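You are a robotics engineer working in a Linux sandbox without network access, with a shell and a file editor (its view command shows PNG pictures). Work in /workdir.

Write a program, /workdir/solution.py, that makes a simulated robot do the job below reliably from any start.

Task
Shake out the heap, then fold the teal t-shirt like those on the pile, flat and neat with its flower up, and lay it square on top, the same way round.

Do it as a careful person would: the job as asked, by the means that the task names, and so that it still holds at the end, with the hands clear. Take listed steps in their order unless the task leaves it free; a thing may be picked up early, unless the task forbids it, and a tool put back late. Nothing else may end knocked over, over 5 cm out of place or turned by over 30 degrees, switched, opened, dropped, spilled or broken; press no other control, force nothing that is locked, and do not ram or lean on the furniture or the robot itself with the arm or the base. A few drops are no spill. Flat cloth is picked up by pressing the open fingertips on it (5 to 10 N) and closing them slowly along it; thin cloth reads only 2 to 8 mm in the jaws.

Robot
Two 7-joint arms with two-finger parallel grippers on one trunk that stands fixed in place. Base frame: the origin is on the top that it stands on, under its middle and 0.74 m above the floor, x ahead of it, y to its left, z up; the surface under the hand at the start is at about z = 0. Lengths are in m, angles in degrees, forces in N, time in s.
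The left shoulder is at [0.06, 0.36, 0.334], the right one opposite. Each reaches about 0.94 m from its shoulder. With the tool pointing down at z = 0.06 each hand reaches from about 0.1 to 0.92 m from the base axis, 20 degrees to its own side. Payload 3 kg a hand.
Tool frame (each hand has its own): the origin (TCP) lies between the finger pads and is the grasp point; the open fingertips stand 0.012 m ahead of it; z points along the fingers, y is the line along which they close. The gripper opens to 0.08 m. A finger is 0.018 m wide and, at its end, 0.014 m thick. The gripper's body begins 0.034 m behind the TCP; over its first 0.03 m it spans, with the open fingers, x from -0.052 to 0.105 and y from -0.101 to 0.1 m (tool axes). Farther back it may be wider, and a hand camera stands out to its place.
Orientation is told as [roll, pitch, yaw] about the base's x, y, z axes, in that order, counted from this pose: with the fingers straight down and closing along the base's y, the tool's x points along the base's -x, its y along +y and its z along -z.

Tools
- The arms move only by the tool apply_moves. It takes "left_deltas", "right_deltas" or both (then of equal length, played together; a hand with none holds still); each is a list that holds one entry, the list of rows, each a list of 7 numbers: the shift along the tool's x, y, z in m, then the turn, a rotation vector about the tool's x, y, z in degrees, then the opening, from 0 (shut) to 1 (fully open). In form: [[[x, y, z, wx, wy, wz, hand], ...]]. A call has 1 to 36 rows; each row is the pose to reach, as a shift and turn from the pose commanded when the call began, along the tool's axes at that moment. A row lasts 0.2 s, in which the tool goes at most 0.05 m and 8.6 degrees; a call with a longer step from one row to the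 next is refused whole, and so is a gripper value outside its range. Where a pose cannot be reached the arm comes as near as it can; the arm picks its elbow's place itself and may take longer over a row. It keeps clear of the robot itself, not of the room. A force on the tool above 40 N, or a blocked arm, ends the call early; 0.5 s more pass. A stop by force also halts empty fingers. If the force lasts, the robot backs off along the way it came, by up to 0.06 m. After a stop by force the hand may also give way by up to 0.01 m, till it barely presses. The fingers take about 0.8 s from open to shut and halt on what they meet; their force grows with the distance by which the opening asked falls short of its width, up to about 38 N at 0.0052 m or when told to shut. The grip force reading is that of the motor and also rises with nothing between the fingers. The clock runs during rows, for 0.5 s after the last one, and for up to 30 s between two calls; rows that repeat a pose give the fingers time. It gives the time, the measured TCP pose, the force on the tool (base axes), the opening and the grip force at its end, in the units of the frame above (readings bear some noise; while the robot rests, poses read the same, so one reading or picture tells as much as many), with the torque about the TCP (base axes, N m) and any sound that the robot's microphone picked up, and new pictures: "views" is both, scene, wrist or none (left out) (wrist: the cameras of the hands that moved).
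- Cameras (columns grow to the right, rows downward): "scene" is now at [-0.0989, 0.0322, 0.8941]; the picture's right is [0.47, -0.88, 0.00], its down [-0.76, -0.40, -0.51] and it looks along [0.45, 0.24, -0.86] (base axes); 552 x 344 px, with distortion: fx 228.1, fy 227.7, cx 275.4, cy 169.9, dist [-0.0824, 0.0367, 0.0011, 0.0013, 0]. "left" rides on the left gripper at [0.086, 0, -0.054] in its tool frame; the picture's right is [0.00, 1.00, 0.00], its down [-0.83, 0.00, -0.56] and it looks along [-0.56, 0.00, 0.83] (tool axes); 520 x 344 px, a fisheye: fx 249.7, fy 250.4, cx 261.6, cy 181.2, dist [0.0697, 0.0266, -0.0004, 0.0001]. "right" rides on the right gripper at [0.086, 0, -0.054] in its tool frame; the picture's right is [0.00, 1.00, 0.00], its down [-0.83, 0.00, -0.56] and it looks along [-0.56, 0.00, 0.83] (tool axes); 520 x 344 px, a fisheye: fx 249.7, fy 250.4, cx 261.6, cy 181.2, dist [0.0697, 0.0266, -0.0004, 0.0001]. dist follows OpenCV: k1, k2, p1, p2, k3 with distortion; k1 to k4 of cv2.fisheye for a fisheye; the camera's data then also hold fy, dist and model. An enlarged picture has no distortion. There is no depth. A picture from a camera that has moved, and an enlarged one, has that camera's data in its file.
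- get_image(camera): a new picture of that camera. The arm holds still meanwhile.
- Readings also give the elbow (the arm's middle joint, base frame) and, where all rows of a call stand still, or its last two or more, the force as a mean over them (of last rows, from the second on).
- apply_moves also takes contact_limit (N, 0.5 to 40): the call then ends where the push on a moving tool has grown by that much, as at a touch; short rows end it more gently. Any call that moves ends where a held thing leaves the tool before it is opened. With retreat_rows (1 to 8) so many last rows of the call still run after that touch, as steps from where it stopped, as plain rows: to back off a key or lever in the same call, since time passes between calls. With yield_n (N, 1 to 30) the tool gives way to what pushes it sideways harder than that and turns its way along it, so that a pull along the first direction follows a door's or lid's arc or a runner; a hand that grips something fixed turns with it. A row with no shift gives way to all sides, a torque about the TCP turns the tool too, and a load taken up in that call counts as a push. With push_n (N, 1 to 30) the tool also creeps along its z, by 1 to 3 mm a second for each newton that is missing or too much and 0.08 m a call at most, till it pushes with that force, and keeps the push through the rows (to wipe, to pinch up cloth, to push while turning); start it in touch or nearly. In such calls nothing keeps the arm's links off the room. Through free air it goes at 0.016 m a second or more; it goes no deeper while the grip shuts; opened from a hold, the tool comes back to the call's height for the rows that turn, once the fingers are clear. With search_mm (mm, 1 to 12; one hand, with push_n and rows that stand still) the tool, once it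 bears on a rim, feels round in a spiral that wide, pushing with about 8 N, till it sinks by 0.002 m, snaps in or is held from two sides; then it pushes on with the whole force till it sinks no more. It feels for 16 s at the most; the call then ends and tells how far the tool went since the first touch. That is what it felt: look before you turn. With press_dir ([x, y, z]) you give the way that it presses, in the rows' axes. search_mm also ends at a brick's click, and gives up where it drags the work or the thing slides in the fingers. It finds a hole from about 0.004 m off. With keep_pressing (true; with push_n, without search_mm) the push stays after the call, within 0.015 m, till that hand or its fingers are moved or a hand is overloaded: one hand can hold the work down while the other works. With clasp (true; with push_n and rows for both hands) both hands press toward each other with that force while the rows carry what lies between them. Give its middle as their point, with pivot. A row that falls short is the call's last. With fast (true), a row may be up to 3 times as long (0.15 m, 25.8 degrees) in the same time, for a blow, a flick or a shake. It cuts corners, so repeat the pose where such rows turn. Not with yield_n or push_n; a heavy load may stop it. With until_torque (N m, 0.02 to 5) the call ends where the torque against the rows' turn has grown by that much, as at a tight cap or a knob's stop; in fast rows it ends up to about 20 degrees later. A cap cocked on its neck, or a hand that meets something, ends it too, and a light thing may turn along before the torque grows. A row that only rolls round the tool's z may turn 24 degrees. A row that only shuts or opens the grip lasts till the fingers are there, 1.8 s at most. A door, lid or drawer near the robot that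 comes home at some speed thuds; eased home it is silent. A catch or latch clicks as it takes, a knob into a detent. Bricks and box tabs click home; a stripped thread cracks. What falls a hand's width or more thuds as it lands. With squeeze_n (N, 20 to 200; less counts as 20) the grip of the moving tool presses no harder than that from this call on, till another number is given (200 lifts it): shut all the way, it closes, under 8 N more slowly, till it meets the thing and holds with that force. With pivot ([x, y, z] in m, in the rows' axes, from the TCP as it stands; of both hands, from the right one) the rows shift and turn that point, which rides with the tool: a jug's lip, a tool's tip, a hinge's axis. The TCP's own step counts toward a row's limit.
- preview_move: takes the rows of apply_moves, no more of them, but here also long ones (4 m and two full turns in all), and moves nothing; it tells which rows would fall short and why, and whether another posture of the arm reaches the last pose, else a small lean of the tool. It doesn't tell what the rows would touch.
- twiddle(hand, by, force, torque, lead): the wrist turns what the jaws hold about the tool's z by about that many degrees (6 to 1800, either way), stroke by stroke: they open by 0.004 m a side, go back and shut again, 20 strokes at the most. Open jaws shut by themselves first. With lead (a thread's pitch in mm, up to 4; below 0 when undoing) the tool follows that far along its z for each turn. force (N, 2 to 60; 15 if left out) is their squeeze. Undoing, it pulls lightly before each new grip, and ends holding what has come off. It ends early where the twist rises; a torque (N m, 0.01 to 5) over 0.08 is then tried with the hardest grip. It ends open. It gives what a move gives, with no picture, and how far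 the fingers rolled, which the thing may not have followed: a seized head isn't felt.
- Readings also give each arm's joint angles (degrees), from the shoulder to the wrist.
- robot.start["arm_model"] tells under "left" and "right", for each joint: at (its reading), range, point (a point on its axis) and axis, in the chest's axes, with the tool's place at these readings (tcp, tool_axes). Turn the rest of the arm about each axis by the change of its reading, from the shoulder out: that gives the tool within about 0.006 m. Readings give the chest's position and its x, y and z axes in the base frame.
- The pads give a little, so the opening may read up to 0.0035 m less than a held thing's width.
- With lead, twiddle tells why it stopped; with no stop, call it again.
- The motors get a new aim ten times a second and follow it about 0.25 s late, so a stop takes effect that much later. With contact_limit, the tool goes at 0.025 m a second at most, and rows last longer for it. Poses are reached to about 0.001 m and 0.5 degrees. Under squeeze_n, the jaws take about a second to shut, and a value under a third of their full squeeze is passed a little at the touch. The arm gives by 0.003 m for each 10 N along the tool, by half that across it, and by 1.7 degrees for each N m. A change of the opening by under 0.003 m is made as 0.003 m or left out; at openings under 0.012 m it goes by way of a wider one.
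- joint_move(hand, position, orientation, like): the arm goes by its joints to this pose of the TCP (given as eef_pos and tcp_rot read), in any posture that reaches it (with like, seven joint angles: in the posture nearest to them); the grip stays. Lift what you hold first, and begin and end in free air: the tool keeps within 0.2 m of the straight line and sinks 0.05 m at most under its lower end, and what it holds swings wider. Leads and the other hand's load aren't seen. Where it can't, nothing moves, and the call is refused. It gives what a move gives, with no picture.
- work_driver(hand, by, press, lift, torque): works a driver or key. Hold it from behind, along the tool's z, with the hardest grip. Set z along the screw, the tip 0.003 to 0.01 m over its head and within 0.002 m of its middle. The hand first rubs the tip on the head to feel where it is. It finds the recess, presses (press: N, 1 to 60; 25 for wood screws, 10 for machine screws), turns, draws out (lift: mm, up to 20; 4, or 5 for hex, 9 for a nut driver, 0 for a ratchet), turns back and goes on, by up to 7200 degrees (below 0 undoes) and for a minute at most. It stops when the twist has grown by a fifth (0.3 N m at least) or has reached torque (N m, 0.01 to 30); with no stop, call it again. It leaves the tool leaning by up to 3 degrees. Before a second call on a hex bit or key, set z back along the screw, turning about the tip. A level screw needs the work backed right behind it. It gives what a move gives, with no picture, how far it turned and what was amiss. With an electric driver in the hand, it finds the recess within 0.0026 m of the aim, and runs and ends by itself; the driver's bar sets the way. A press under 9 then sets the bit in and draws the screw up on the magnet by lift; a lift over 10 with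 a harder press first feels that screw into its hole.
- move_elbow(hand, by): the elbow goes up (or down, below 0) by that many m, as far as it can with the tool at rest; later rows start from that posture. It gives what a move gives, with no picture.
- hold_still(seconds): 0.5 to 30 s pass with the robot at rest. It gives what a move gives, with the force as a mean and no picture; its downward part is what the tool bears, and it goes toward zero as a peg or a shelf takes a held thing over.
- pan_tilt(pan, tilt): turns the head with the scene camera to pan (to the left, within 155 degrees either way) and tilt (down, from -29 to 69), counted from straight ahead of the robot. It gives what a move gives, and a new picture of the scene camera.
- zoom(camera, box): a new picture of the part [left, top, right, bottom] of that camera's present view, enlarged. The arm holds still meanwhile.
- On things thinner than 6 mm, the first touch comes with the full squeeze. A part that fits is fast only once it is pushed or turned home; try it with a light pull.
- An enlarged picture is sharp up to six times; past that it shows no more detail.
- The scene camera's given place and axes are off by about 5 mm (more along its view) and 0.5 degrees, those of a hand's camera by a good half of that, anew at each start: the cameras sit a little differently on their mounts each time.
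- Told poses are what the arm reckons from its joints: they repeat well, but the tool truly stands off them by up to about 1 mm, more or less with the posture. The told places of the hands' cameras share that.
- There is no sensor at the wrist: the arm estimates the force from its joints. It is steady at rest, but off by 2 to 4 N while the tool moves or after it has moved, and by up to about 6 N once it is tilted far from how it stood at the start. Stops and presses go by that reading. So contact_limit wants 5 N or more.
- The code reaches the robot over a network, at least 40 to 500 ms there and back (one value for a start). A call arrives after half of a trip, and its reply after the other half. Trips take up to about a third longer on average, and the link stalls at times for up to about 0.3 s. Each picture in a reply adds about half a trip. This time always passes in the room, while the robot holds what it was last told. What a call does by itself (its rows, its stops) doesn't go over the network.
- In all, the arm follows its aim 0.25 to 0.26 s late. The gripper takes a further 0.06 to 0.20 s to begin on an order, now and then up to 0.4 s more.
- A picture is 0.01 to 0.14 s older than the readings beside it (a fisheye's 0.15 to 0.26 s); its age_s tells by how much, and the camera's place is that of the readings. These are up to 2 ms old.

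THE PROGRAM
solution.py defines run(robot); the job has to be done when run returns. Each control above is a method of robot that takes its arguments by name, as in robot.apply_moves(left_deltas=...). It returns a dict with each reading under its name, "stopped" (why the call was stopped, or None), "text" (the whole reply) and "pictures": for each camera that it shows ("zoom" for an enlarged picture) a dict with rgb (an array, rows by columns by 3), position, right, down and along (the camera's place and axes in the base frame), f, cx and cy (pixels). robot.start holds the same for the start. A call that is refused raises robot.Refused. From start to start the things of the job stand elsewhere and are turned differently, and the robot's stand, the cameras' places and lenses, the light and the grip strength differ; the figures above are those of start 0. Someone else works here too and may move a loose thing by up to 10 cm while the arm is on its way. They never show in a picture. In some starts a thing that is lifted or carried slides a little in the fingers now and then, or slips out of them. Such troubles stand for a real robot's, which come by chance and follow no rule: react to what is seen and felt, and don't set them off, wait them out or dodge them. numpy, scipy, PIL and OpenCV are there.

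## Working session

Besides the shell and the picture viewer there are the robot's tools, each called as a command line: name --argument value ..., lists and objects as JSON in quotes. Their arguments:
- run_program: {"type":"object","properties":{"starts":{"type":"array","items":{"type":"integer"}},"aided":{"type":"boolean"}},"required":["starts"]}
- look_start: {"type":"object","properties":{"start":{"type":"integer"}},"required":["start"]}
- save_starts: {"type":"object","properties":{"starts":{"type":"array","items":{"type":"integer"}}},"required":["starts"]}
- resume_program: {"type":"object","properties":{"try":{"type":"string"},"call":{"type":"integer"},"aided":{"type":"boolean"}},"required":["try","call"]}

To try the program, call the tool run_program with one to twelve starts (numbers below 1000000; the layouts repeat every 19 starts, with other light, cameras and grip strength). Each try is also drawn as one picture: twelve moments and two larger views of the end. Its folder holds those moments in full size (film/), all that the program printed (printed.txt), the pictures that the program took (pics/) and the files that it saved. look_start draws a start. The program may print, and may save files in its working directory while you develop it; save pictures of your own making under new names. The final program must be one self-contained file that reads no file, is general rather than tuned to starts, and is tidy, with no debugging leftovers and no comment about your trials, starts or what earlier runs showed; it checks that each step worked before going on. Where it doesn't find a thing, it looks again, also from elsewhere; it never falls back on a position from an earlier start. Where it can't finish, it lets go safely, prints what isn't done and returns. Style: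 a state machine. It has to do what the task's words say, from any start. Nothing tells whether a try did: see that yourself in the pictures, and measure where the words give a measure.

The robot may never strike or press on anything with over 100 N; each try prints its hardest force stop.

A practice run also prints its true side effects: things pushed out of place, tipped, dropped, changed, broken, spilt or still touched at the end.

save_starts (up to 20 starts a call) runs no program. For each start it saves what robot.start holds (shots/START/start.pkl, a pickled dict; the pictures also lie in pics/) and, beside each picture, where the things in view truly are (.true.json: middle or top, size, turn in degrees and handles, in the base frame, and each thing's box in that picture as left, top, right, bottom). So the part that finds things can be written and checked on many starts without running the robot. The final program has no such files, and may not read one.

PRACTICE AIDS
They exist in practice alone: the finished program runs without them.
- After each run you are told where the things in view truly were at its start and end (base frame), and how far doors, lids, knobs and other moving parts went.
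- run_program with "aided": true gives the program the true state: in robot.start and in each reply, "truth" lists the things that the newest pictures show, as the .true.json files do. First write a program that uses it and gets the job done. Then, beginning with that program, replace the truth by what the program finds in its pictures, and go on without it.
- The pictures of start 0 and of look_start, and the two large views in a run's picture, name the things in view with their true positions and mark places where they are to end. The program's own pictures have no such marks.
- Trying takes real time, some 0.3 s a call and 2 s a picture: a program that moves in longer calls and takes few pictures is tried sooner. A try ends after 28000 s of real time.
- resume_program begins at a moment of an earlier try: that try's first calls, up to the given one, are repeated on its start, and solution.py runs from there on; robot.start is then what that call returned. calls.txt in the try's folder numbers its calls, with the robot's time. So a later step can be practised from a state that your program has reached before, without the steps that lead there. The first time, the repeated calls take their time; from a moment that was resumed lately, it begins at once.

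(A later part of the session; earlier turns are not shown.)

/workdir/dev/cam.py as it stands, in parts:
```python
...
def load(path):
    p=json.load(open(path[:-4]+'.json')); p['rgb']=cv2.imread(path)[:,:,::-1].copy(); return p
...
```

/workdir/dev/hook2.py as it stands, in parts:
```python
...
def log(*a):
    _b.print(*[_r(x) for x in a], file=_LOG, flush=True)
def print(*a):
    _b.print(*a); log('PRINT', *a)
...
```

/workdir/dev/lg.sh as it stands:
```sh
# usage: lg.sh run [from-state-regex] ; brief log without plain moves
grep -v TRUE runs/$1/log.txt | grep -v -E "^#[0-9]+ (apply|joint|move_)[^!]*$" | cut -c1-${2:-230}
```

```bash
cd /workdir; for s in 69 78; do echo == $s; sh dev/lg.sh 042_start$s 170 | head -120; done; ls runs | tail -14
```

```text
== 69
STATE survey after call 0 wall 0
   table_edges [0.745, 0.55]
   table_edges [0.75, 0.55]
   PILE [[[0.246, 0.17, 0.031], -84.0], [[0.258, 0.178, 0.01], -86.0]]
   PILE [[[0.246, 0.17, 0.031], -84.0], [[0.258, 0.178, 0.01], -86.0]]
   as_folded Frame([0.137, 0.159] 7deg 0.222x0.183) [0.203, 0.169] 45.364 0.037
   table_edges [0.495, 0.545]
   flowers [[[0.203, 0.171], 7, 0.99]]
   flower_height 0.035
   as_folded Frame([0.137, 0.159] 7deg 0.222x0.183) [0.203, 0.169] 45.364 0.037
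STATE grab after call 9 wall 25
   PILE [[[0.246, 0.17, 0.031], -84.0], [[0.258, 0.178, 0.01], -86.0]]
STATE hang after call 18 wall 126
STATE take_lowest after call 21 wall 272
   lowest_tip [0.468, -0.12, 0.442]
STATE pass_over after call 27 wall 399
STATE take_lowest after call 30 wall 523
   lowest_tip [0.444, -0.145, 0.359]
STATE spread_by_corners after call 36 wall 579
   let_go {'left': [[0.29, 0.018, 0.029], 77.606, [-0.288, -0.288, -0.914]], 'right': [[0.29, -0.453, 0.031], -76.343, [-0.352, 0.343, -0.871]]}
STATE examine after call 42 wall 685
   PILE [[[0.246, 0.17, 0.031], -84.0], [[0.258, 0.178, 0.01], -86.0]]
   PILE [[[0.246, 0.17, 0.031], -84.0], [[0.258, 0.178, 0.01], -86.0]]
   table_edges [0.745, None]
   open_hem [None, None]
STATE spread_by_sleeves after call 48 wall 700
   pinch {'left': [[0.279, 0.009, 0.013], -30.0, [-0.15, 0.087, -0.985]], 'right': [[0.448, -0.26, 0.013], 0.0, [-0.174, 0.0, -0.985]]}
   let_go {'left': [[0.26, 0.018, 0.025], -30.476, [-0.147, 0.147, -0.978]], 'right': [[0.26, -0.349, 0.026], -2.504, [-0.66, 0.106, -0.744]]}
STATE examine after call 56 wall 917
   PILE [[[0.246, 0.17, 0.031], -84.0], [[0.258, 0.178, 0.01], -86.0]]
   table_edges [0.75, None]
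   open_hem ['Frame([0.343, -0.368] 77deg 0.404x0.292)', 0.07500000298023224]
STATE spread_by_hem after call 59 wall 925
STATE spread_by_sleeves after call 59 wall 925
   pinch {'left': [[0.534, -0.088, 0.012], 0.0, [0.0, 0.0, -1.0]], 'right': [[0.275, -0.313, 0.015], 0.0, [-0.643, 0.0, -0.766]]}
   let_go {'left': [[0.26, 0.018, 0.025], -0.0, [-0.208, 0.0, -0.978]], 'right': [[0.26, -0.375, 0.028], -3.739, [-0.656, 0.175, -0.734]]}
STATE examine after call 67 wall 1108
   PILE [[[0.246, 0.17, 0.031], -84.0], [[0.258, 0.178, 0.01], -86.0]]
   table_edges [0.75, None]
   open_hem [None, None]
STATE spread_by_sleeves after call 70 wall 1116
   pinch {'left': [[0.494, -0.156, 0.012], 0.0, [0.0, 0.0, -1.0]], 'right': [[0.286, -0.384, 0.015], 0.0, [-0.643, 0.0, -0.766]]}
   let_go {'left': [[0.26, 0.018, 0.025], 0.196, [-0.208, 0.0, -0.978]], 'right': [[0.26, -0.341, 0.025], -1.869, [-0.657, 0.085, -0.749]]}
STATE examine after call 78 wall 1263
   PILE [[[0.246, 0.17, 0.031], -84.0], [[0.258, 0.178, 0.01], -86.0]]
   table_edges [0.75, None]
   open_hem [None, None]
PRINT examine: the hem does not come to lie open
STATE recover after call 81 wall 1271
   PILE [[[0.246, 0.17, 0.031], -84.0], [[0.258, 0.178, 0.01], -86.0]]
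   as_folded Frame([0.137, 0.158] 7deg 0.222x0.183) [0.204, 0.169] 45.439 0.037
   as_folded Frame([0.137, 0.158] 7deg 0.222x0.183) [0.204, 0.169] 45.439 0.037
STATE grab after call 85 wall 1281
   PILE [[[0.246, 0.17, 0.031], -84.0], [[0.258, 0.178, 0.01], -86.0]]
   PILE [[[0.246, 0.17, 0.031], -84.0], [[0.258, 0.178, 0.01], -86.0]]
   pinch {'left': [[0.368, -0.129, 0.012], 0.0, [0.0, 0.0, -1.0]]}
STATE hang after call 94 wall 1338
DEV STOP
PRINT The shirt lies folded on the pile.
== 78
STATE survey after call 0 wall 0
   table_edges [0.755, 0.85]
   table_edges [0.755, 0.845]
   PILE [[[0.226, 0.519, 0.031], -84.0], [[0.238, 0.527, 0.01], -87.0]]
   PILE [[[0.226, 0.519, 0.031], -84.0], [[0.238, 0.527, 0.01], -87.0]]
   as_folded Frame([0.115, 0.511] 5deg 0.216x0.180) [0.181, 0.517] 41.818 0.036
   table_edges [0.615, 0.835]
   flowers [[[0.181, 0.516], 6, 0.98]]
   flower_height 0.03
   as_folded Frame([0.115, 0.511] 5deg 0.216x0.180) [0.181, 0.517] 41.818 0.036
STATE grab after call 8 wall 21
   PILE [[[0.226, 0.519, 0.031], -84.0], [[0.238, 0.527, 0.01], -87.0]]
   PILE [[[0.226, 0.519, 0.031], -84.0], [[0.238, 0.527, 0.01], -87.0]]
STATE hang after call 16 wall 161
STATE take_lowest after call 19 wall 314
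   lowest_tip [0.469, 0.048, 0.453]
STATE pass_over after call 25 wall 441
STATE take_lowest after call 28 wall 554
   lowest_tip [0.433, -0.019, 0.359]
STATE spread_by_corners after call 34 wall 653
   let_go {'left': [[0.29, 0.236, 0.032], 79.124, [-0.437, 0.016, -0.9]], 'right': [[0.29, -0.236, 0.032], -79.122, [-0.437, -0.016, -0.899]]}
STATE examine after call 40 wall 805
   PILE [[[0.226, 0.519, 0.031], -84.0], [[0.238, 0.527, 0.01], -87.0]]
   PILE [[[0.226, 0.519, 0.031], -84.0], [[0.238, 0.527, 0.01], -87.0]]
   table_edges [0.745, 0.54]
   open_hem [None, None]
STATE spread_by_sleeves after call 46 wall 824
   pinch {'left': [[0.267, 0.133, 0.014], 0.0, [-0.342, 0.0, -0.94]], 'right': [[0.428, -0.066, 0.013], -30.0, [-0.15, 0.087, -0.985]]}
   let_go {'left': [[0.26, 0.153, 0.026], -1.049, [-0.16, 0.166, -0.973]], 'right': [[0.26, -0.153, 0.031], -27.664, [-0.361, -0.163, -0.918]]}
STATE examine after call 54 wall 1162
   PILE [[[0.226, 0.519, 0.031], -84.0], [[0.238, 0.527, 0.01], -87.0]]
   table_edges [0.745, 0.545]
   open_hem [None, None]
STATE spread_by_sleeves after call 57 wall 1171
   pinch {'left': [[0.261, 0.126, 0.014], 0.0, [-0.342, 0.0, -0.94]], 'right': [[0.531, -0.011, 0.012], 0.0, [0.0, 0.0, -1.0]]}
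   let_go {'left': [[0.26, 0.176, 0.028], -2.463, [-0.419, 0.199, -0.886]], 'right': [[0.26, -0.176, 0.028], 2.686, [-0.419, -0.2, -0.886]]}
STATE examine after call 65 wall 1478
   PILE [[[0.226, 0.519, 0.031], -84.0], [[0.238, 0.527, 0.01], -87.0]]
   table_edges [0.745, 0.545]
   open_hem [None, None]
STATE spread_by_sleeves after call 68 wall 1486
   pinch {'left': [[0.384, 0.01, 0.012], 30.0, [0.0, 0.0, -1.0]], 'right': [[0.265, -0.182, 0.015], -30.0, [-0.557, 0.321, -0.766]]}
   let_go {'left': [[0.26, 0.138, 0.03], 28.152, [-0.326, 0.134, -0.936]], 'right': [[0.26, -0.138, 0.026], -30.167, [-0.123, -0.136, -0.983]]}
STATE examine after call 76 wall 1772
   PILE [[[0.226, 0.519, 0.031], -84.0], [[0.238, 0.527, 0.01], -87.0]]
   table_edges [0.745, 0.545]
   open_hem [None, None]
STATE spread_by_sleeves after call 79 wall 1782
   pinch {'left': [[0.531, 0.11, 0.012], 0.0, [0.0, 0.0, -1.0]], 'right': [[0.25, -0.112, 0.014], 0.0, [-0.342, 0.0, -0.94]]}
   let_go {'left': [[0.26, 0.204, 0.029], -3.412, [-0.479, 0.219, -0.85]], 'right': [[0.26, -0.204, 0.029], 3.714, [-0.479, -0.219, -0.85]]}
STATE examine after call 88 wall 2000
   PILE [[[0.226, 0.519, 0.031], -84.0], [[0.238, 0.527, 0.01], -87.0]]
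   table_edges [0.745, 0.545]
   open_hem [None, None]
PRINT examine: the hem does not come to lie open
STATE recover after call 91 wall 2007
   PILE [[[0.226, 0.519, 0.031], -84.0], [[0.238, 0.527, 0.01], -87.0]]
   as_folded Frame([0.115, 0.51] 6deg 0.217x0.180) [0.182, 0.516] 41.578 0.036
   as_folded Frame([0.115, 0.51] 6deg 0.217x0.180) [0.182, 0.516] 41.578 0.036
STATE grab after call 95 wall 2015
   PILE [[[0.226, 0.519, 0.031], -84.0], [[0.238, 0.527, 0.01], -87.0]]
   PILE [[[0.226, 0.519, 0.031], -84.0], [[0.238, 0.527, 0.01], -87.0]]
   pinch {'right': [[0.305, 0.036, 0.012], 0.0, [0.0, 0.0, -1.0]]}
STATE hang after call 104 wall 2119
   PILE [[[0.226, 0.519, 0.031], -84.0], [[0.238, 0.527, 0.01], -87.0]]
DEV STOP
PRINT The shirt lies folded on the pile.
041_start64
041_start65
042_start66
042_start67
042_start68
042_start69
042_start70
042_start72
042_start74
042_start76
042_start77
042_start78
042_start81
042_start83
```

```bash
cd /workdir; cat dev/lg.sh; cat dev/tc.py; cat dev/trace.py; cat dev/stop3.py; cat dev/build.py; head -c 2500 runs/042_start83/log.txt
```

```text
# usage: lg.sh run [from-state-regex] ; brief log without plain moves
grep -v TRUE runs/$1/log.txt | grep -v -E "^#[0-9]+ (apply|joint|move_)[^!]*$" | cut -c1-${2:-230}
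# top views centred on given points: tc.py file:x,y,z ...
import sys; sys.path.insert(0,'dev')
from cam import *
ims=[]
for a in sys.argv[1:]:
    f,c=a.split(':'); c=[float(v) for v in c.split(',')]; x,y,z=c[:3]; r=c[3] if len(c)>3 else 0.165
    im=topview(load(f),x-r,x+r,y-r,y+r,r/275,z,True)[:550,:550,::-1].astype(np.float32)
    im=np.clip(255*(im/np.percentile(im,99))**0.9,0,255).astype(np.uint8).copy(); im=cv2.resize(im,(550,550))
    cv2.putText(im,f.replace('runs/','').replace('pics/',''),(3,im.shape[0]-6),0,.45,(0,255,255),1); ims.append(im)
n=min(3,len(ims))
while len(ims)%n: ims.append(ims[0]*0)
cv2.imwrite('pics/m.png',np.vstack([np.hstack(ims[i:i+n]) for i in range(0,len(ims),n)]))
_let = Job.let_go
def _let2(self, hands, *a, **k):
    log('   let_go', {h: (self.rig.place(h), yaw_of(self.rig.axes(h)), self.rig.axes(h)[:, 2]) for h in hands})
    return _let(self, hands, *a, **k)
Job.let_go = _let2
_pinch = Job.pinch
def _pinch2(self, ways, *a, **k):
    log('   pinch', {h: (w[1][0], yaw_of(w[1][1]), w[1][1][:, 2]) for h, w in ways.items()})
    return _pinch(self, ways, *a, **k)
Job.pinch = _pinch2
_pulls = Job.pulls
def _pulls2(self, packet):
    r = _pulls(self, packet)
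    log('   goal', self.goal, 'packet', packet, 'spin %.1f' % wrap(angle_of(packet.along) - angle_of(self.goal.along)), 'misfit', self.misfits(packet).max(), 'pulls', [(e, t[-1]) for e, t in r])
    return r
Job.pulls = _pulls2
_pic = Rig.picture
def _pic2(self, camera):
    r = self.call('get_image', camera=camera)
    t = [(t['centre'], t['yaw']) for t in r.get('truth') or [] if 'yaw' in t]
    if t: log('   PILE', t)
    return r['pictures'][camera]
Rig.picture = _pic2
_mis = Job.misfits
def _mis2(self, packet):
    import sys
    if sys._getframe(1).f_code.co_name == 'check_stack': log('   STACK', packet, 'goal', self.goal, 'misfit', _mis(self, packet).max())
    return _mis(self, packet)
Job.misfits = _mis2
_draw = Job.draw
def _draw2(self, ear, track):
    log('   draw', ear, [(p, round(s)) for p, s in track])
    return _draw(self, ear, track)
Job.draw = _draw2
_ex = Job.excess
def _ex2(self, patch, side, stations):
    r = _ex(self, patch, side, stations)
    log('   excess', side, 'allow', float(self.allowance), 'u0', float(stations[0]), (1000 * r).round().astype(int).tolist())
    return r
Job.excess = _ex2
_fl = Patch.flowers
def _fl2(self):
    r = _fl(self)
    log('   flowers', [(m, round(s), round(o, 2)) for m, s, o in r])
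    return r
Patch.flowers = _fl2
_rec = Job.recover
def _stop(self):
    self.recovers = getattr(self, 'recovers', 0) + 1
    if self.recovers > 2 or self.rig.now['t'] > 170:
        self.ending = True
    if self.recovers > 5:
        log('DEV STOP'); return None
    return _rec(self)
_stop.__name__ = 'recover'
Job.recover = _stop
_tl = Job.take_lowest
def _tl2(self):
    if getattr(self, 'ending', False):
        self.rig.picture('scene')
        log('DEV STOP'); return None
    return _tl(self)
_tl2.__name__ = 'take_lowest'
Job.take_lowest = _tl2
import sys,re
s=open('src/p1.py').read()+open('src/p2.py').read()+open('src/p3.py').read()
if len(sys.argv)>1:
    body=s[s.index('# ------------------------------------------------------------ states'):]
    states=[n for n in re.findall(r'    def (\w+)\(self\):',body) if n not in ('find_shirt','hem_from_head','give_up','shoulders')]
    s+='\n_STATES=%r\n'%states+open('dev/hook2.py').read()
    for f in sys.argv[1:]:
        if f!='-': s+=open(f).read()
open('solution.py','w').write(s)
compile(s,'solution.py','exec')
STATE survey after call 0 wall 0
#1 apply n=8 t=2.5 w=3 | l 0.420 0.340 0.360 F -1.0 -1.3 0.1 w 0.0800 q 22 -36 -17 148 -11 68 13 | r 0.420 -0.360 0.359 F -0.2 -1.6 -0.3 w 0.0800 q -17 -36 14 148 9 68 -8 !! the left forearm leant on something, up to 8 N
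#2 joint n=0 t=4.0 w=4 | l 0.420 0.341 0.360 F -0.5 0.1 0.8 w 0.0800 q 3 -35 -0 148 0 67 3
#3 joint n=0 t=5.4 w=6 | r 0.420 -0.360 0.360 F -0.2 -1.5 -0.3 w 0.0800 q -0 -35 0 148 0 67 -0
#4 TRUE {"corners":[[0.111,-0.14,0.004],[0.26,-0.308,0.008],[0.311,-0.235,0.002],[0.141,-0.091,0.004]],"top_z":0.111,"own_corners":[[0.133,-0.195,0.001],[0.205,-0.186,0.001],[0.262,-0.289,0.001],[0.157,-0.114,0.001]],"lies_open":0.2,"neck":[0.296,-0.213,0.005]}
   table_edges [0.73, 0.55]
#5 TRUE {"corners":[[0.111,-0.14,0.004],[0.26,-0.308,0.008],[0.311,-0.235,0.002],[0.141,-0.091,0.004]],"top_z":0.111,"own_corners":[[0.133,-0.195,0.001],[0.205,-0.186,0.001],[0.262,-0.289,0.001],[0.157,-0.114,0.001]],"lies_open":0.2,"neck":[0.296,-0.213,0.005]}
   table_edges [0.73, 0.55]
#6 apply n=9 t=12.6 w=16 | r 0.254 0.129 0.285 F -0.5 -2.3 0.0 w 0.0800 q 19 -1 43 128 28 55 76
#7 TRUE {"corners":[[0.111,-0.14,0.004],[0.26,-0.308,0.008],[0.311,-0.235,0.002],[0.141,-0.091,0.004]],"top_z":0.111,"own_corners":[[0.133,-0.195,0.001],[0.205,-0.186,0.001],[0.262,-0.289,0.001],[0.157,-0.114,0.001]],"lies_open":0.2,"neck":[0.296,-0.213,0.005]}
   PILE [[[0.212, 0.151, 0.031], -72.0], [[0.221, 0.161, 0.01], -75.0]]
#8 apply n=4 t=14.3 w=20 | r 0.189 0.016 0.285 F 0.0 -0.3 0.4 w 0.0800 q 24 -28 37 149 44 63 64
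#9 TRUE {"corners":[[0.111,-0.14,0.004],[0.26,-0.308,0.008],[0.311,-0.235,0.002],[0.141,-0.091,0.004]],"top_z":0.111,"own_corners":[[0.133,-0.195,0.001],[0.205,-0.186,0.001],[0.262,-0.289,0.001],[0.157,-0.114,0.001]],"lies_open":0.2,"neck":[0.296,-0.213,0.005]}
   PILE [[[0.212, 0.151, 0.031], -72.0], [[0.221, 0.161, 0.01], -75.0]]
#10 apply n=7 t=16.8 w=25 | r 0.420 -0.360 0.360 F -1.4 -1.8 0.0 w 0.0800 q 3 -35 -3 148 -2 67 2
   as_folded Frame([0.105, 0.115] 18deg 0.224x0.185) [0.17, 0.138] 44.046 0.038
   table_edges [0.485, 0.545]
   flowers [[[0.17, 0.14], 18, 1.0]]
   flower_height 0.035
   as_folded Frame([0.105, 0.115] 18deg 0.224x0.185) [0.17, 0.138] 44.046 0.038
STATE grab after call 10 wall 25
#11 apply n=4 t=18.4 w=27 | l 0.420 0.283 0.359 F -1.5 1.0 1.0 w 0.0800 q 6 -34 5 147 3 67 10 | r 0.420 -0.548 0.360 F 0.5 -1.1 0.4 w 0.0800 q -6 -28 -19 141 -10 66 -19
#12 joint n=0 t=19.9 w=29 | r 0.420 -0.548 0.360 F -0.4 -0.1 1.4 w 0.08
```

```bash
cd /workdir; ls runs/042_start83 runs/042_start83/film | head -40; head -5 runs/042_start83/calls.txt | cut -c1-600; grep -l "leant" runs/*/log.txt; grep -h "leant" runs/0[34]*/log.txt | cut -c1-330; cat dev/hook2.py
```

```text
runs/042_start83:
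calls.txt
film
film.png
log.txt
pics
printed.txt
solution.py

runs/042_start83/film:
00_0s.png
01_9s.png
02_21s.png
03_39s.png
04_58s.png
05_75s.png
06_92s.png
07_123s.png
08_155s.png
09_185s.png
10_218s.png
11_231s.png
1 2.5 s apply_moves
2 4.0 s joint_move
3 5.4 s joint_move
4 7.7 s pan_tilt
5 9.4 s pan_tilt
runs/033_start44/log.txt
runs/042_start83/log.txt
#93 apply n=7 t=224.7 w=1506 | l 0.401 0.263 0.336 F 2.0 -0.7 -0.1 w 0.0800 q 30 -36 -12 152 -9 63 20 | r 0.408 -0.499 0.335 F 1.2 0.5 -1.1 w 0.0800 q -12 -28 -9 145 -4 67 -18 !! the left forearm leant on something, up to 18 N stopped in row 7 (left hand): the arm was blocked; the commanded pose is now the measured one
#1 apply n=8 t=2.5 w=3 | l 0.420 0.340 0.360 F -1.0 -1.3 0.1 w 0.0800 q 22 -36 -17 148 -11 68 13 | r 0.420 -0.360 0.359 F -0.2 -1.6 -0.3 w 0.0800 q -17 -36 14 148 9 68 -8 !! the left forearm leant on something, up to 8 N


import time as _time, json as _json, builtins as _b
_T0 = _time.time()
_call = Rig.call
_LOG = open('log.txt', 'w')
_N = [0]
def _r(x):
    if isinstance(x, (np.ndarray, np.floating, float)): return np.round(x, 3).tolist()
    if isinstance(x, Frame): return 'Frame(%s %.0fdeg %.3fx%.3f)' % (np.round(x.origin, 3).tolist(), angle_of(x.along), x.length, x.width)
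    if isinstance(x, dict): return {k: _r(v) for k, v in x.items()}
    if isinstance(x, (list, tuple)): return [_r(v) for v in x]
    return x
def log(*a):
    _b.print(*[_r(x) for x in a], file=_LOG, flush=True)
def print(*a):
    _b.print(*a); log('PRINT', *a)
def _traced(self, tool, **o):
    r = _call(self, tool, **o)
    _N[0] += 1
    if 'left_eef_pos' in r and tool not in ('get_image', 'pan_tilt'):
        f = lambda v: ' '.join('%.3f' % x for x in v)
        g = lambda v: ' '.join('%.0f' % x for x in v)
        notes = [l[:420] for l in r['text'].split('\n') if any(w in l for w in ('leant', 'stopped', 'short', 'sound', 'thud', 'could not', 'near as', 'reach', 'slower', 'longer'))]
        n = len((o.get('left_deltas') or o.get('right_deltas') or [[]])[0])
        log('#%d %s n=%d t=%.1f w=%.0f' % (_N[0], tool[:5], n, r['t'], _time.time() - _T0),
              *['| %s %s F %s w %.4f q %s' % (h[0], f(r[h + '_eef_pos']), ' '.join('%.1f' % x for x in r[h + '_contact_force']), r[h + '_gripper_width'], g(r[h + '_joint angles'])) for h in HANDS if h + '_deltas' in o or o.get('hand') == h], *(['!!'] + notes if notes else []))
    t = [t for t in r.get('truth') or [] if t['name'] == 'teal t-shirt']
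    if t and r.get('pictures'):
        log('#%d TRUE' % _N[0], _json.dumps({k: v for k, v in t[0].items() if k not in ('name', 'box', 'boxes', 'centre')}, separators=(',', ':')))
    return r
Rig.call = _traced
def _state(name):
    f = getattr(Job, name)
    def g(self):
        log('STATE', name, 'after call', _N[0], 'wall %.0f' % (_time.time() - _T0))
        return f(self)
    g.__name__ = name
    setattr(Job, name, g)
for _n in _STATES: _state(_n)
def _logged(name, show=lambda a, r: r):
    f = globals()[name]
    def g(*a, **k):
        r = f(*a, **k); log('  ', name, show(a, r)); return r
    globals()[name] = g
_logged('table_edges'); _logged('flower_height'); _logged('lowest_tip')
_af = as_folded
def as_folded(p):
    r = _af(p)
    if p.pic.get('model') == 'fisheye': log('   as_folded', r, p.flower(), p.flower_area * 1e4, p.area)
    return r
_logged('open_hem', lambda a, r: (r, r and a[0].seam(r)))
_ab = as_body
def as_body(patch, toward, reach):
    r = _ab(patch, toward, reach)
    if reach > 0.17: log('   as_body', r, 'flower', patch.flower_area * 1e4, 'area', patch.area)
    return r
```

```bash
cd /workdir; ls runs/042_start69/pics | tr '\n' ' '; echo; ls runs/042_start78/pics | tr '\n' ' '; echo;  sh dev/lg.sh 042_start66 170 | head -40; ls shots | tr '\n' ' '
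```

```text
000_left.json 000_left.png 000_right.json 000_right.png 000_scene.json 000_scene.png 003_scene.json 003_scene.png 004_scene.json 004_scene.png 006_right.json 006_right.png 008_right.json 008_right.png 012_scene.json 012_scene.png 014_left.json 014_left.png 018_left.json 018_left.png 025_scene.json 025_scene.png 026_zoom.json 026_zoom.png 027_right.json 027_right.png 028_right.json 028_right.png 029_zoom.json 029_zoom.png 037_zoom.json 037_zoom.png 038_left.json 038_left.png 040_left.json 040_left.png 041_zoom.json 041_zoom.png 054_right.json 054_right.png 058_right.json 058_right.png 073_right.json 073_right.png 088_right.json 088_right.png 101_right.json 101_right.png 106_right.json 106_right.png 108_scene.json 108_scene.png 110_right.json 110_right.png 113_left.json 113_left.png 121_scene.json 121_scene.png 122_scene.json 122_scene.png 
000_left.json 000_left.png 000_right.json 000_right.png 000_scene.json 000_scene.png 002_scene.json 002_scene.png 003_scene.json 003_scene.png 005_left.json 005_left.png 007_left.json 007_left.png 010_scene.json 010_scene.png 012_right.json 012_right.png 016_right.json 016_right.png 024_scene.json 024_scene.png 025_zoom.json 025_zoom.png 026_left.json 026_left.png 027_left.json 027_left.png 029_zoom.json 029_zoom.png 036_zoom.json 036_zoom.png 037_right.json 037_right.png 039_right.json 039_right.png 040_zoom.json 040_zoom.png 054_right.json 054_right.png 058_right.json 058_right.png 073_right.json 073_right.png 087_right.json 087_right.png 101_right.json 101_right.png 116_right.json 116_right.png 120_left.json 120_left.png 123_scene.json 123_scene.png 125_right.json 125_right.png 128_right.json 128_right.png 135_scene.json 135_scene.png 136_scene.json 136_scene.png 
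STATE survey after call 0 wall 0
   table_edges [0.74, 0.545]
   table_edges [0.745, 0.54]
   PILE [[[0.245, 0.2, 0.031], -106.0], [[0.255, 0.201, 0.01], -108.0]]
   PILE [[[0.245, 0.2, 0.031], -106.0], [[0.255, 0.201, 0.01], -108.0]]
   as_folded Frame([0.139, 0.234] -15deg 0.223x0.185) [0.204, 0.218] 40.919 0.038
   table_edges [0.75, 0.55]
   flowers [[[0.205, 0.218], -15, 1.0]]
   flower_height 0.031
   as_folded Frame([0.139, 0.234] -15deg 0.223x0.185) [0.204, 0.218] 40.919 0.038
STATE grab after call 9 wall 21
   PILE [[[0.245, 0.2, 0.031], -106.0]]
STATE hang after call 18 wall 100
STATE take_lowest after call 21 wall 256
   lowest_tip [0.434, -0.203, 0.43]
STATE pass_over after call 27 wall 366
STATE take_lowest after call 30 wall 482
   lowest_tip [0.465, -0.101, 0.337]
STATE spread_by_corners after call 36 wall 550
   let_go {'left': [[0.29, 0.037, 0.026], 54.403, [-0.208, 0.0, -0.978]], 'right': [[0.29, -0.455, 0.031], -76.402, [-0.347, 0.345, -0.872]]}
STATE examine after call 44 wall 674
   PILE [[[0.245, 0.2, 0.031], -106.0], [[0.255, 0.201, 0.01], -108.0]]
   PILE [[[0.245, 0.2, 0.031], -106.0], [[0.255, 0.201, 0.01], -108.0]]
PRINT examine: the shirt is not to be seen
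STATE recover after call 50 wall 689
   PILE [[[0.245, 0.2, 0.031], -106.0], [[0.255, 0.201, 0.01], -108.0]]
   as_folded Frame([0.14, 0.234] -15deg 0.223x0.185) [0.205, 0.218] 40.537 0.038
   as_folded Frame([0.14, 0.234] -15deg 0.223x0.185) [0.205, 0.218] 40.537 0.038
STATE grab after call 54 wall 699
   PILE [[[0.245, 0.2, 0.031], -106.0], [[0.255, 0.201, 0.01], -108.0]]
   PILE [[[0.245, 0.2, 0.031], -106.0], [[0.255, 0.201, 0.01], -108.0]]
   pinch {'left': [[0.334, -0.171, 0.012], 0.0, [0.0, 0.0, -1.0]]}
STATE hang after call 63 wall 841
STATE take_lowest after call 66 wall 928
   lowest_tip [0.399, -0.176, 0.397]
STATE pass_over after call 72 wall 1013
STATE take_lowest after call 75 wall 1103
   lowest_tip [0.383, -0.136, 0.341]
STATE spread_by_corners after call 81 wall 1153
   let_go {'left': [[0.29, 0.037, 0.026], 54.403, [-0.208, 0.0, -0.978]], 'right': [[0.29, -0.452, 0.031], -76.338, [-0.352, 0.342, -0.871]]}
0 1 10 11 12 13 14 15 16 17 18 19 2 20 21 22 23 24 25 26 27 28 29 3 30 31 32 33 34 35 36 37 4 5 6 7 8 9 
```

```bash
cd /workdir; python3 dev/tc.py runs/042_start69/pics/058_right.png:0.42,-0.2,0.006,0.33 runs/042_start69/pics/073_right.png:0.42,-0.2,0.006,0.33 runs/042_start69/pics/088_right.png:0.42,-0.2,0.006,0.33 runs/042_start69/pics/101_right.png:0.42,-0.2,0.006,0.33 runs/042_start78/pics/058_right.png:0.42,0,0.006,0.33 runs/042_start78/pics/073_right.png:0.42,0,0.006,0.33 runs/042_start78/pics/087_right.png:0.42,0,0.006,0.33 runs/042_start78/pics/101_right.png:0.42,0,0.006,0.33 runs/042_start78/pics/116_right.png:0.42,0,0.006,0.33; cp pics/m.png pics/m1.png; ls runs/042_start66/pics | tr '\n' ' '; python3 - <<'E'
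import json
for f in ['runs/042_start83/pics/000_left.json','runs/042_start69/pics/000_left.json','runs/042_start66/pics/000_left.json']:
    print(json.load(open(f)).get('position'))
E
```

```text
000_left.json 000_left.png 000_right.json 000_right.png 000_scene.json 000_scene.png 003_scene.json 003_scene.png 004_scene.json 004_scene.png 006_right.json 006_right.png 008_right.json 008_right.png 012_scene.json 012_scene.png 014_left.json 014_left.png 018_left.json 018_left.png 025_scene.json 025_scene.png 026_zoom.json 026_zoom.png 027_right.json 027_right.png 028_right.json 028_right.png 029_zoom.json 029_zoom.png 037_zoom.json 037_zoom.png 038_left.json 038_left.png 040_left.json 040_left.png 041_zoom.json 041_zoom.png 057_right.json 057_right.png 061_right.json 061_right.png 066_right.json 066_right.png 068_scene.json 068_scene.png 070_right.json 070_right.png 074_left.json 074_left.png 081_scene.json 081_scene.png 082_zoom.json 082_zoom.png 083_right.json 083_right.png 084_right.json 084_right.png 085_zoom.json 085_zoom.png 093_zoom.json 093_zoom.png 094_left.json 094_left.png 095_left.json 095_left.png 096_zoom.json 096_zoom.png 108_right.json 108_right.png 112_right.json 112_right.png 126_right.json 126_right.png 142_right.json 142_right.png 158_right.json 158_right.png 173_right.json 173_right.png 183_right.json 183_right.png 189_left.json 189_left.png 189_right.json 189_right.png 194_right.json 194_right.png 200_left.json 200_left.png 200_right.json 200_right.png 206_right.json 206_right.png 212_left.json 212_left.png 212_right.json 212_right.png 219_right.json 219_right.png 223_right.json 223_right.png 225_scene.json 225_scene.png 227_right.json 227_right.png 230_right.json 230_right.png 236_scene.json 236_scene.png 237_scene.json 237_scene.png [0.495, -0.0328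, 0.323]
[0.395, -0.0627, 0.4145]
[0.4665, -0.0895, 0.3953]
```

View /workdir/pics/m1.png

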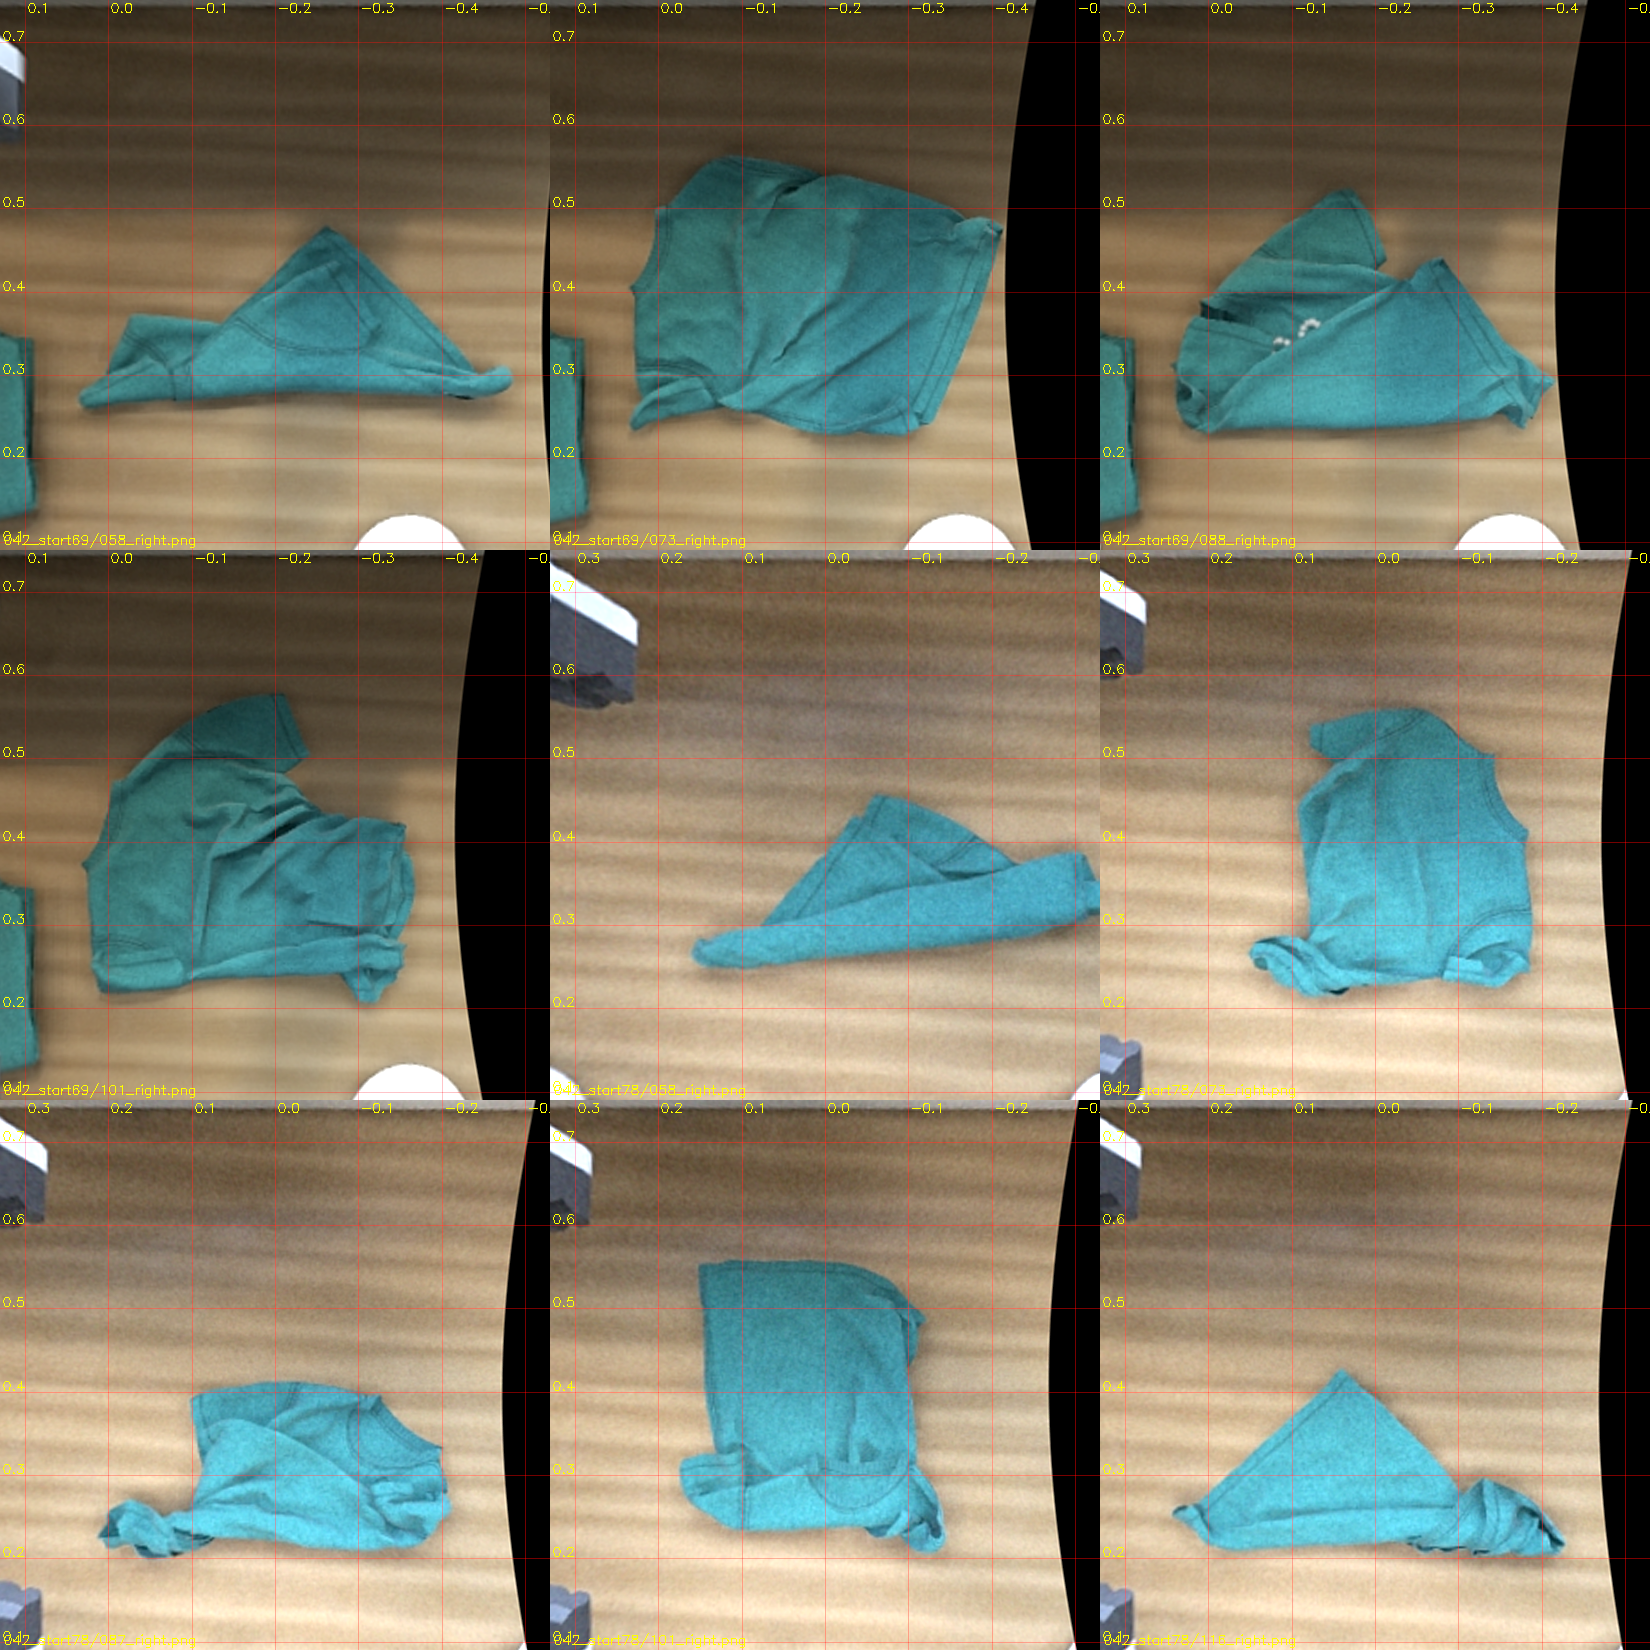

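```bash
cd /workdir; python3 - <<'E'
import glob,re
ab={'survey':'','grab':' G','hang':'','take_lowest':'','pass_over':'p','spread_by_corners':'C','examine':'','spread_by_sleeves':'S','spread_by_hem':'H','check_flat':'','turn_over':'T','spread_by_shoulders':'D','fold_side':'f','fold_half':'h','check_packet':'','tow':'W','check_stack':'','nudge':'n','recover':'!'}
for d in sorted(glob.glob('runs/0[34]*')):
    try: L=open(d+'/log.txt').read().split('\n')
    except: continue
    s=''.join(ab.get(l.split()[1],'?') for l in L if l.startswith('STATE'))
    if 'C' in s: print(d[5:], s)
E
python3 dev/tc.py runs/042_start66/pics/057_right.png:0.42,-0.2,0.006,0.4 runs/042_start66/pics/061_right.png:0.42,-0.2,0.006,0.4; python3 -c "
import cv2,numpy as np
a=[cv2.imread('runs/042_start66/pics/%s_right.png'%n) for n in ('057','061')]+[cv2.resize(cv2.imread('runs/042_start83/film/00_0s.png'),(520,344))]
m=cv2.imread('pics/m.png'); m=cv2.copyMakeBorder(m,0,0,0,1560-m.shape[1],0)
cv2.imwrite('pics/m1.png',np.vstack([np.hstack(a),m]))"
```

```text
031_start40  GpCSHffhW
031_start44  GpCSHTHff
031_start45  GpCSHTHffh
031_start47  GpCSHTHffhhW
031_start49  GpCSHTHffh
033_start38  GpCSHffh
033_start42  GpCSHffh
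033_start44  GpCS!pCS
033_start45  GpCSHTHffh
033_start50  GpCSHTHffhW
033_start53  GpCSHffhW
041_start57  GpCSHff
041_start59  GpCSHffhW
041_start62  GppCSHffhW
041_start63  GpCSHTHffh
041_start64  GpCSSSHf
041_start65  GpC!pCSHffhhh
042_start66  GpC! GpCSHTHfffh! G
042_start67  GpCSHTHffh! G
042_start68  GpCSHff! G
042_start69  GpCSHSS! G
042_start70  GpCSHffhW
042_start72  GpCHffhWn
042_start74  GpCSHffhWn
042_start76  GpCSHffhhh! G
042_start77  GpCSHffh! G
042_start78  GpCSSSS! G
042_start81  GpCSHffh! G
042_start83  GpCSHTH!
```

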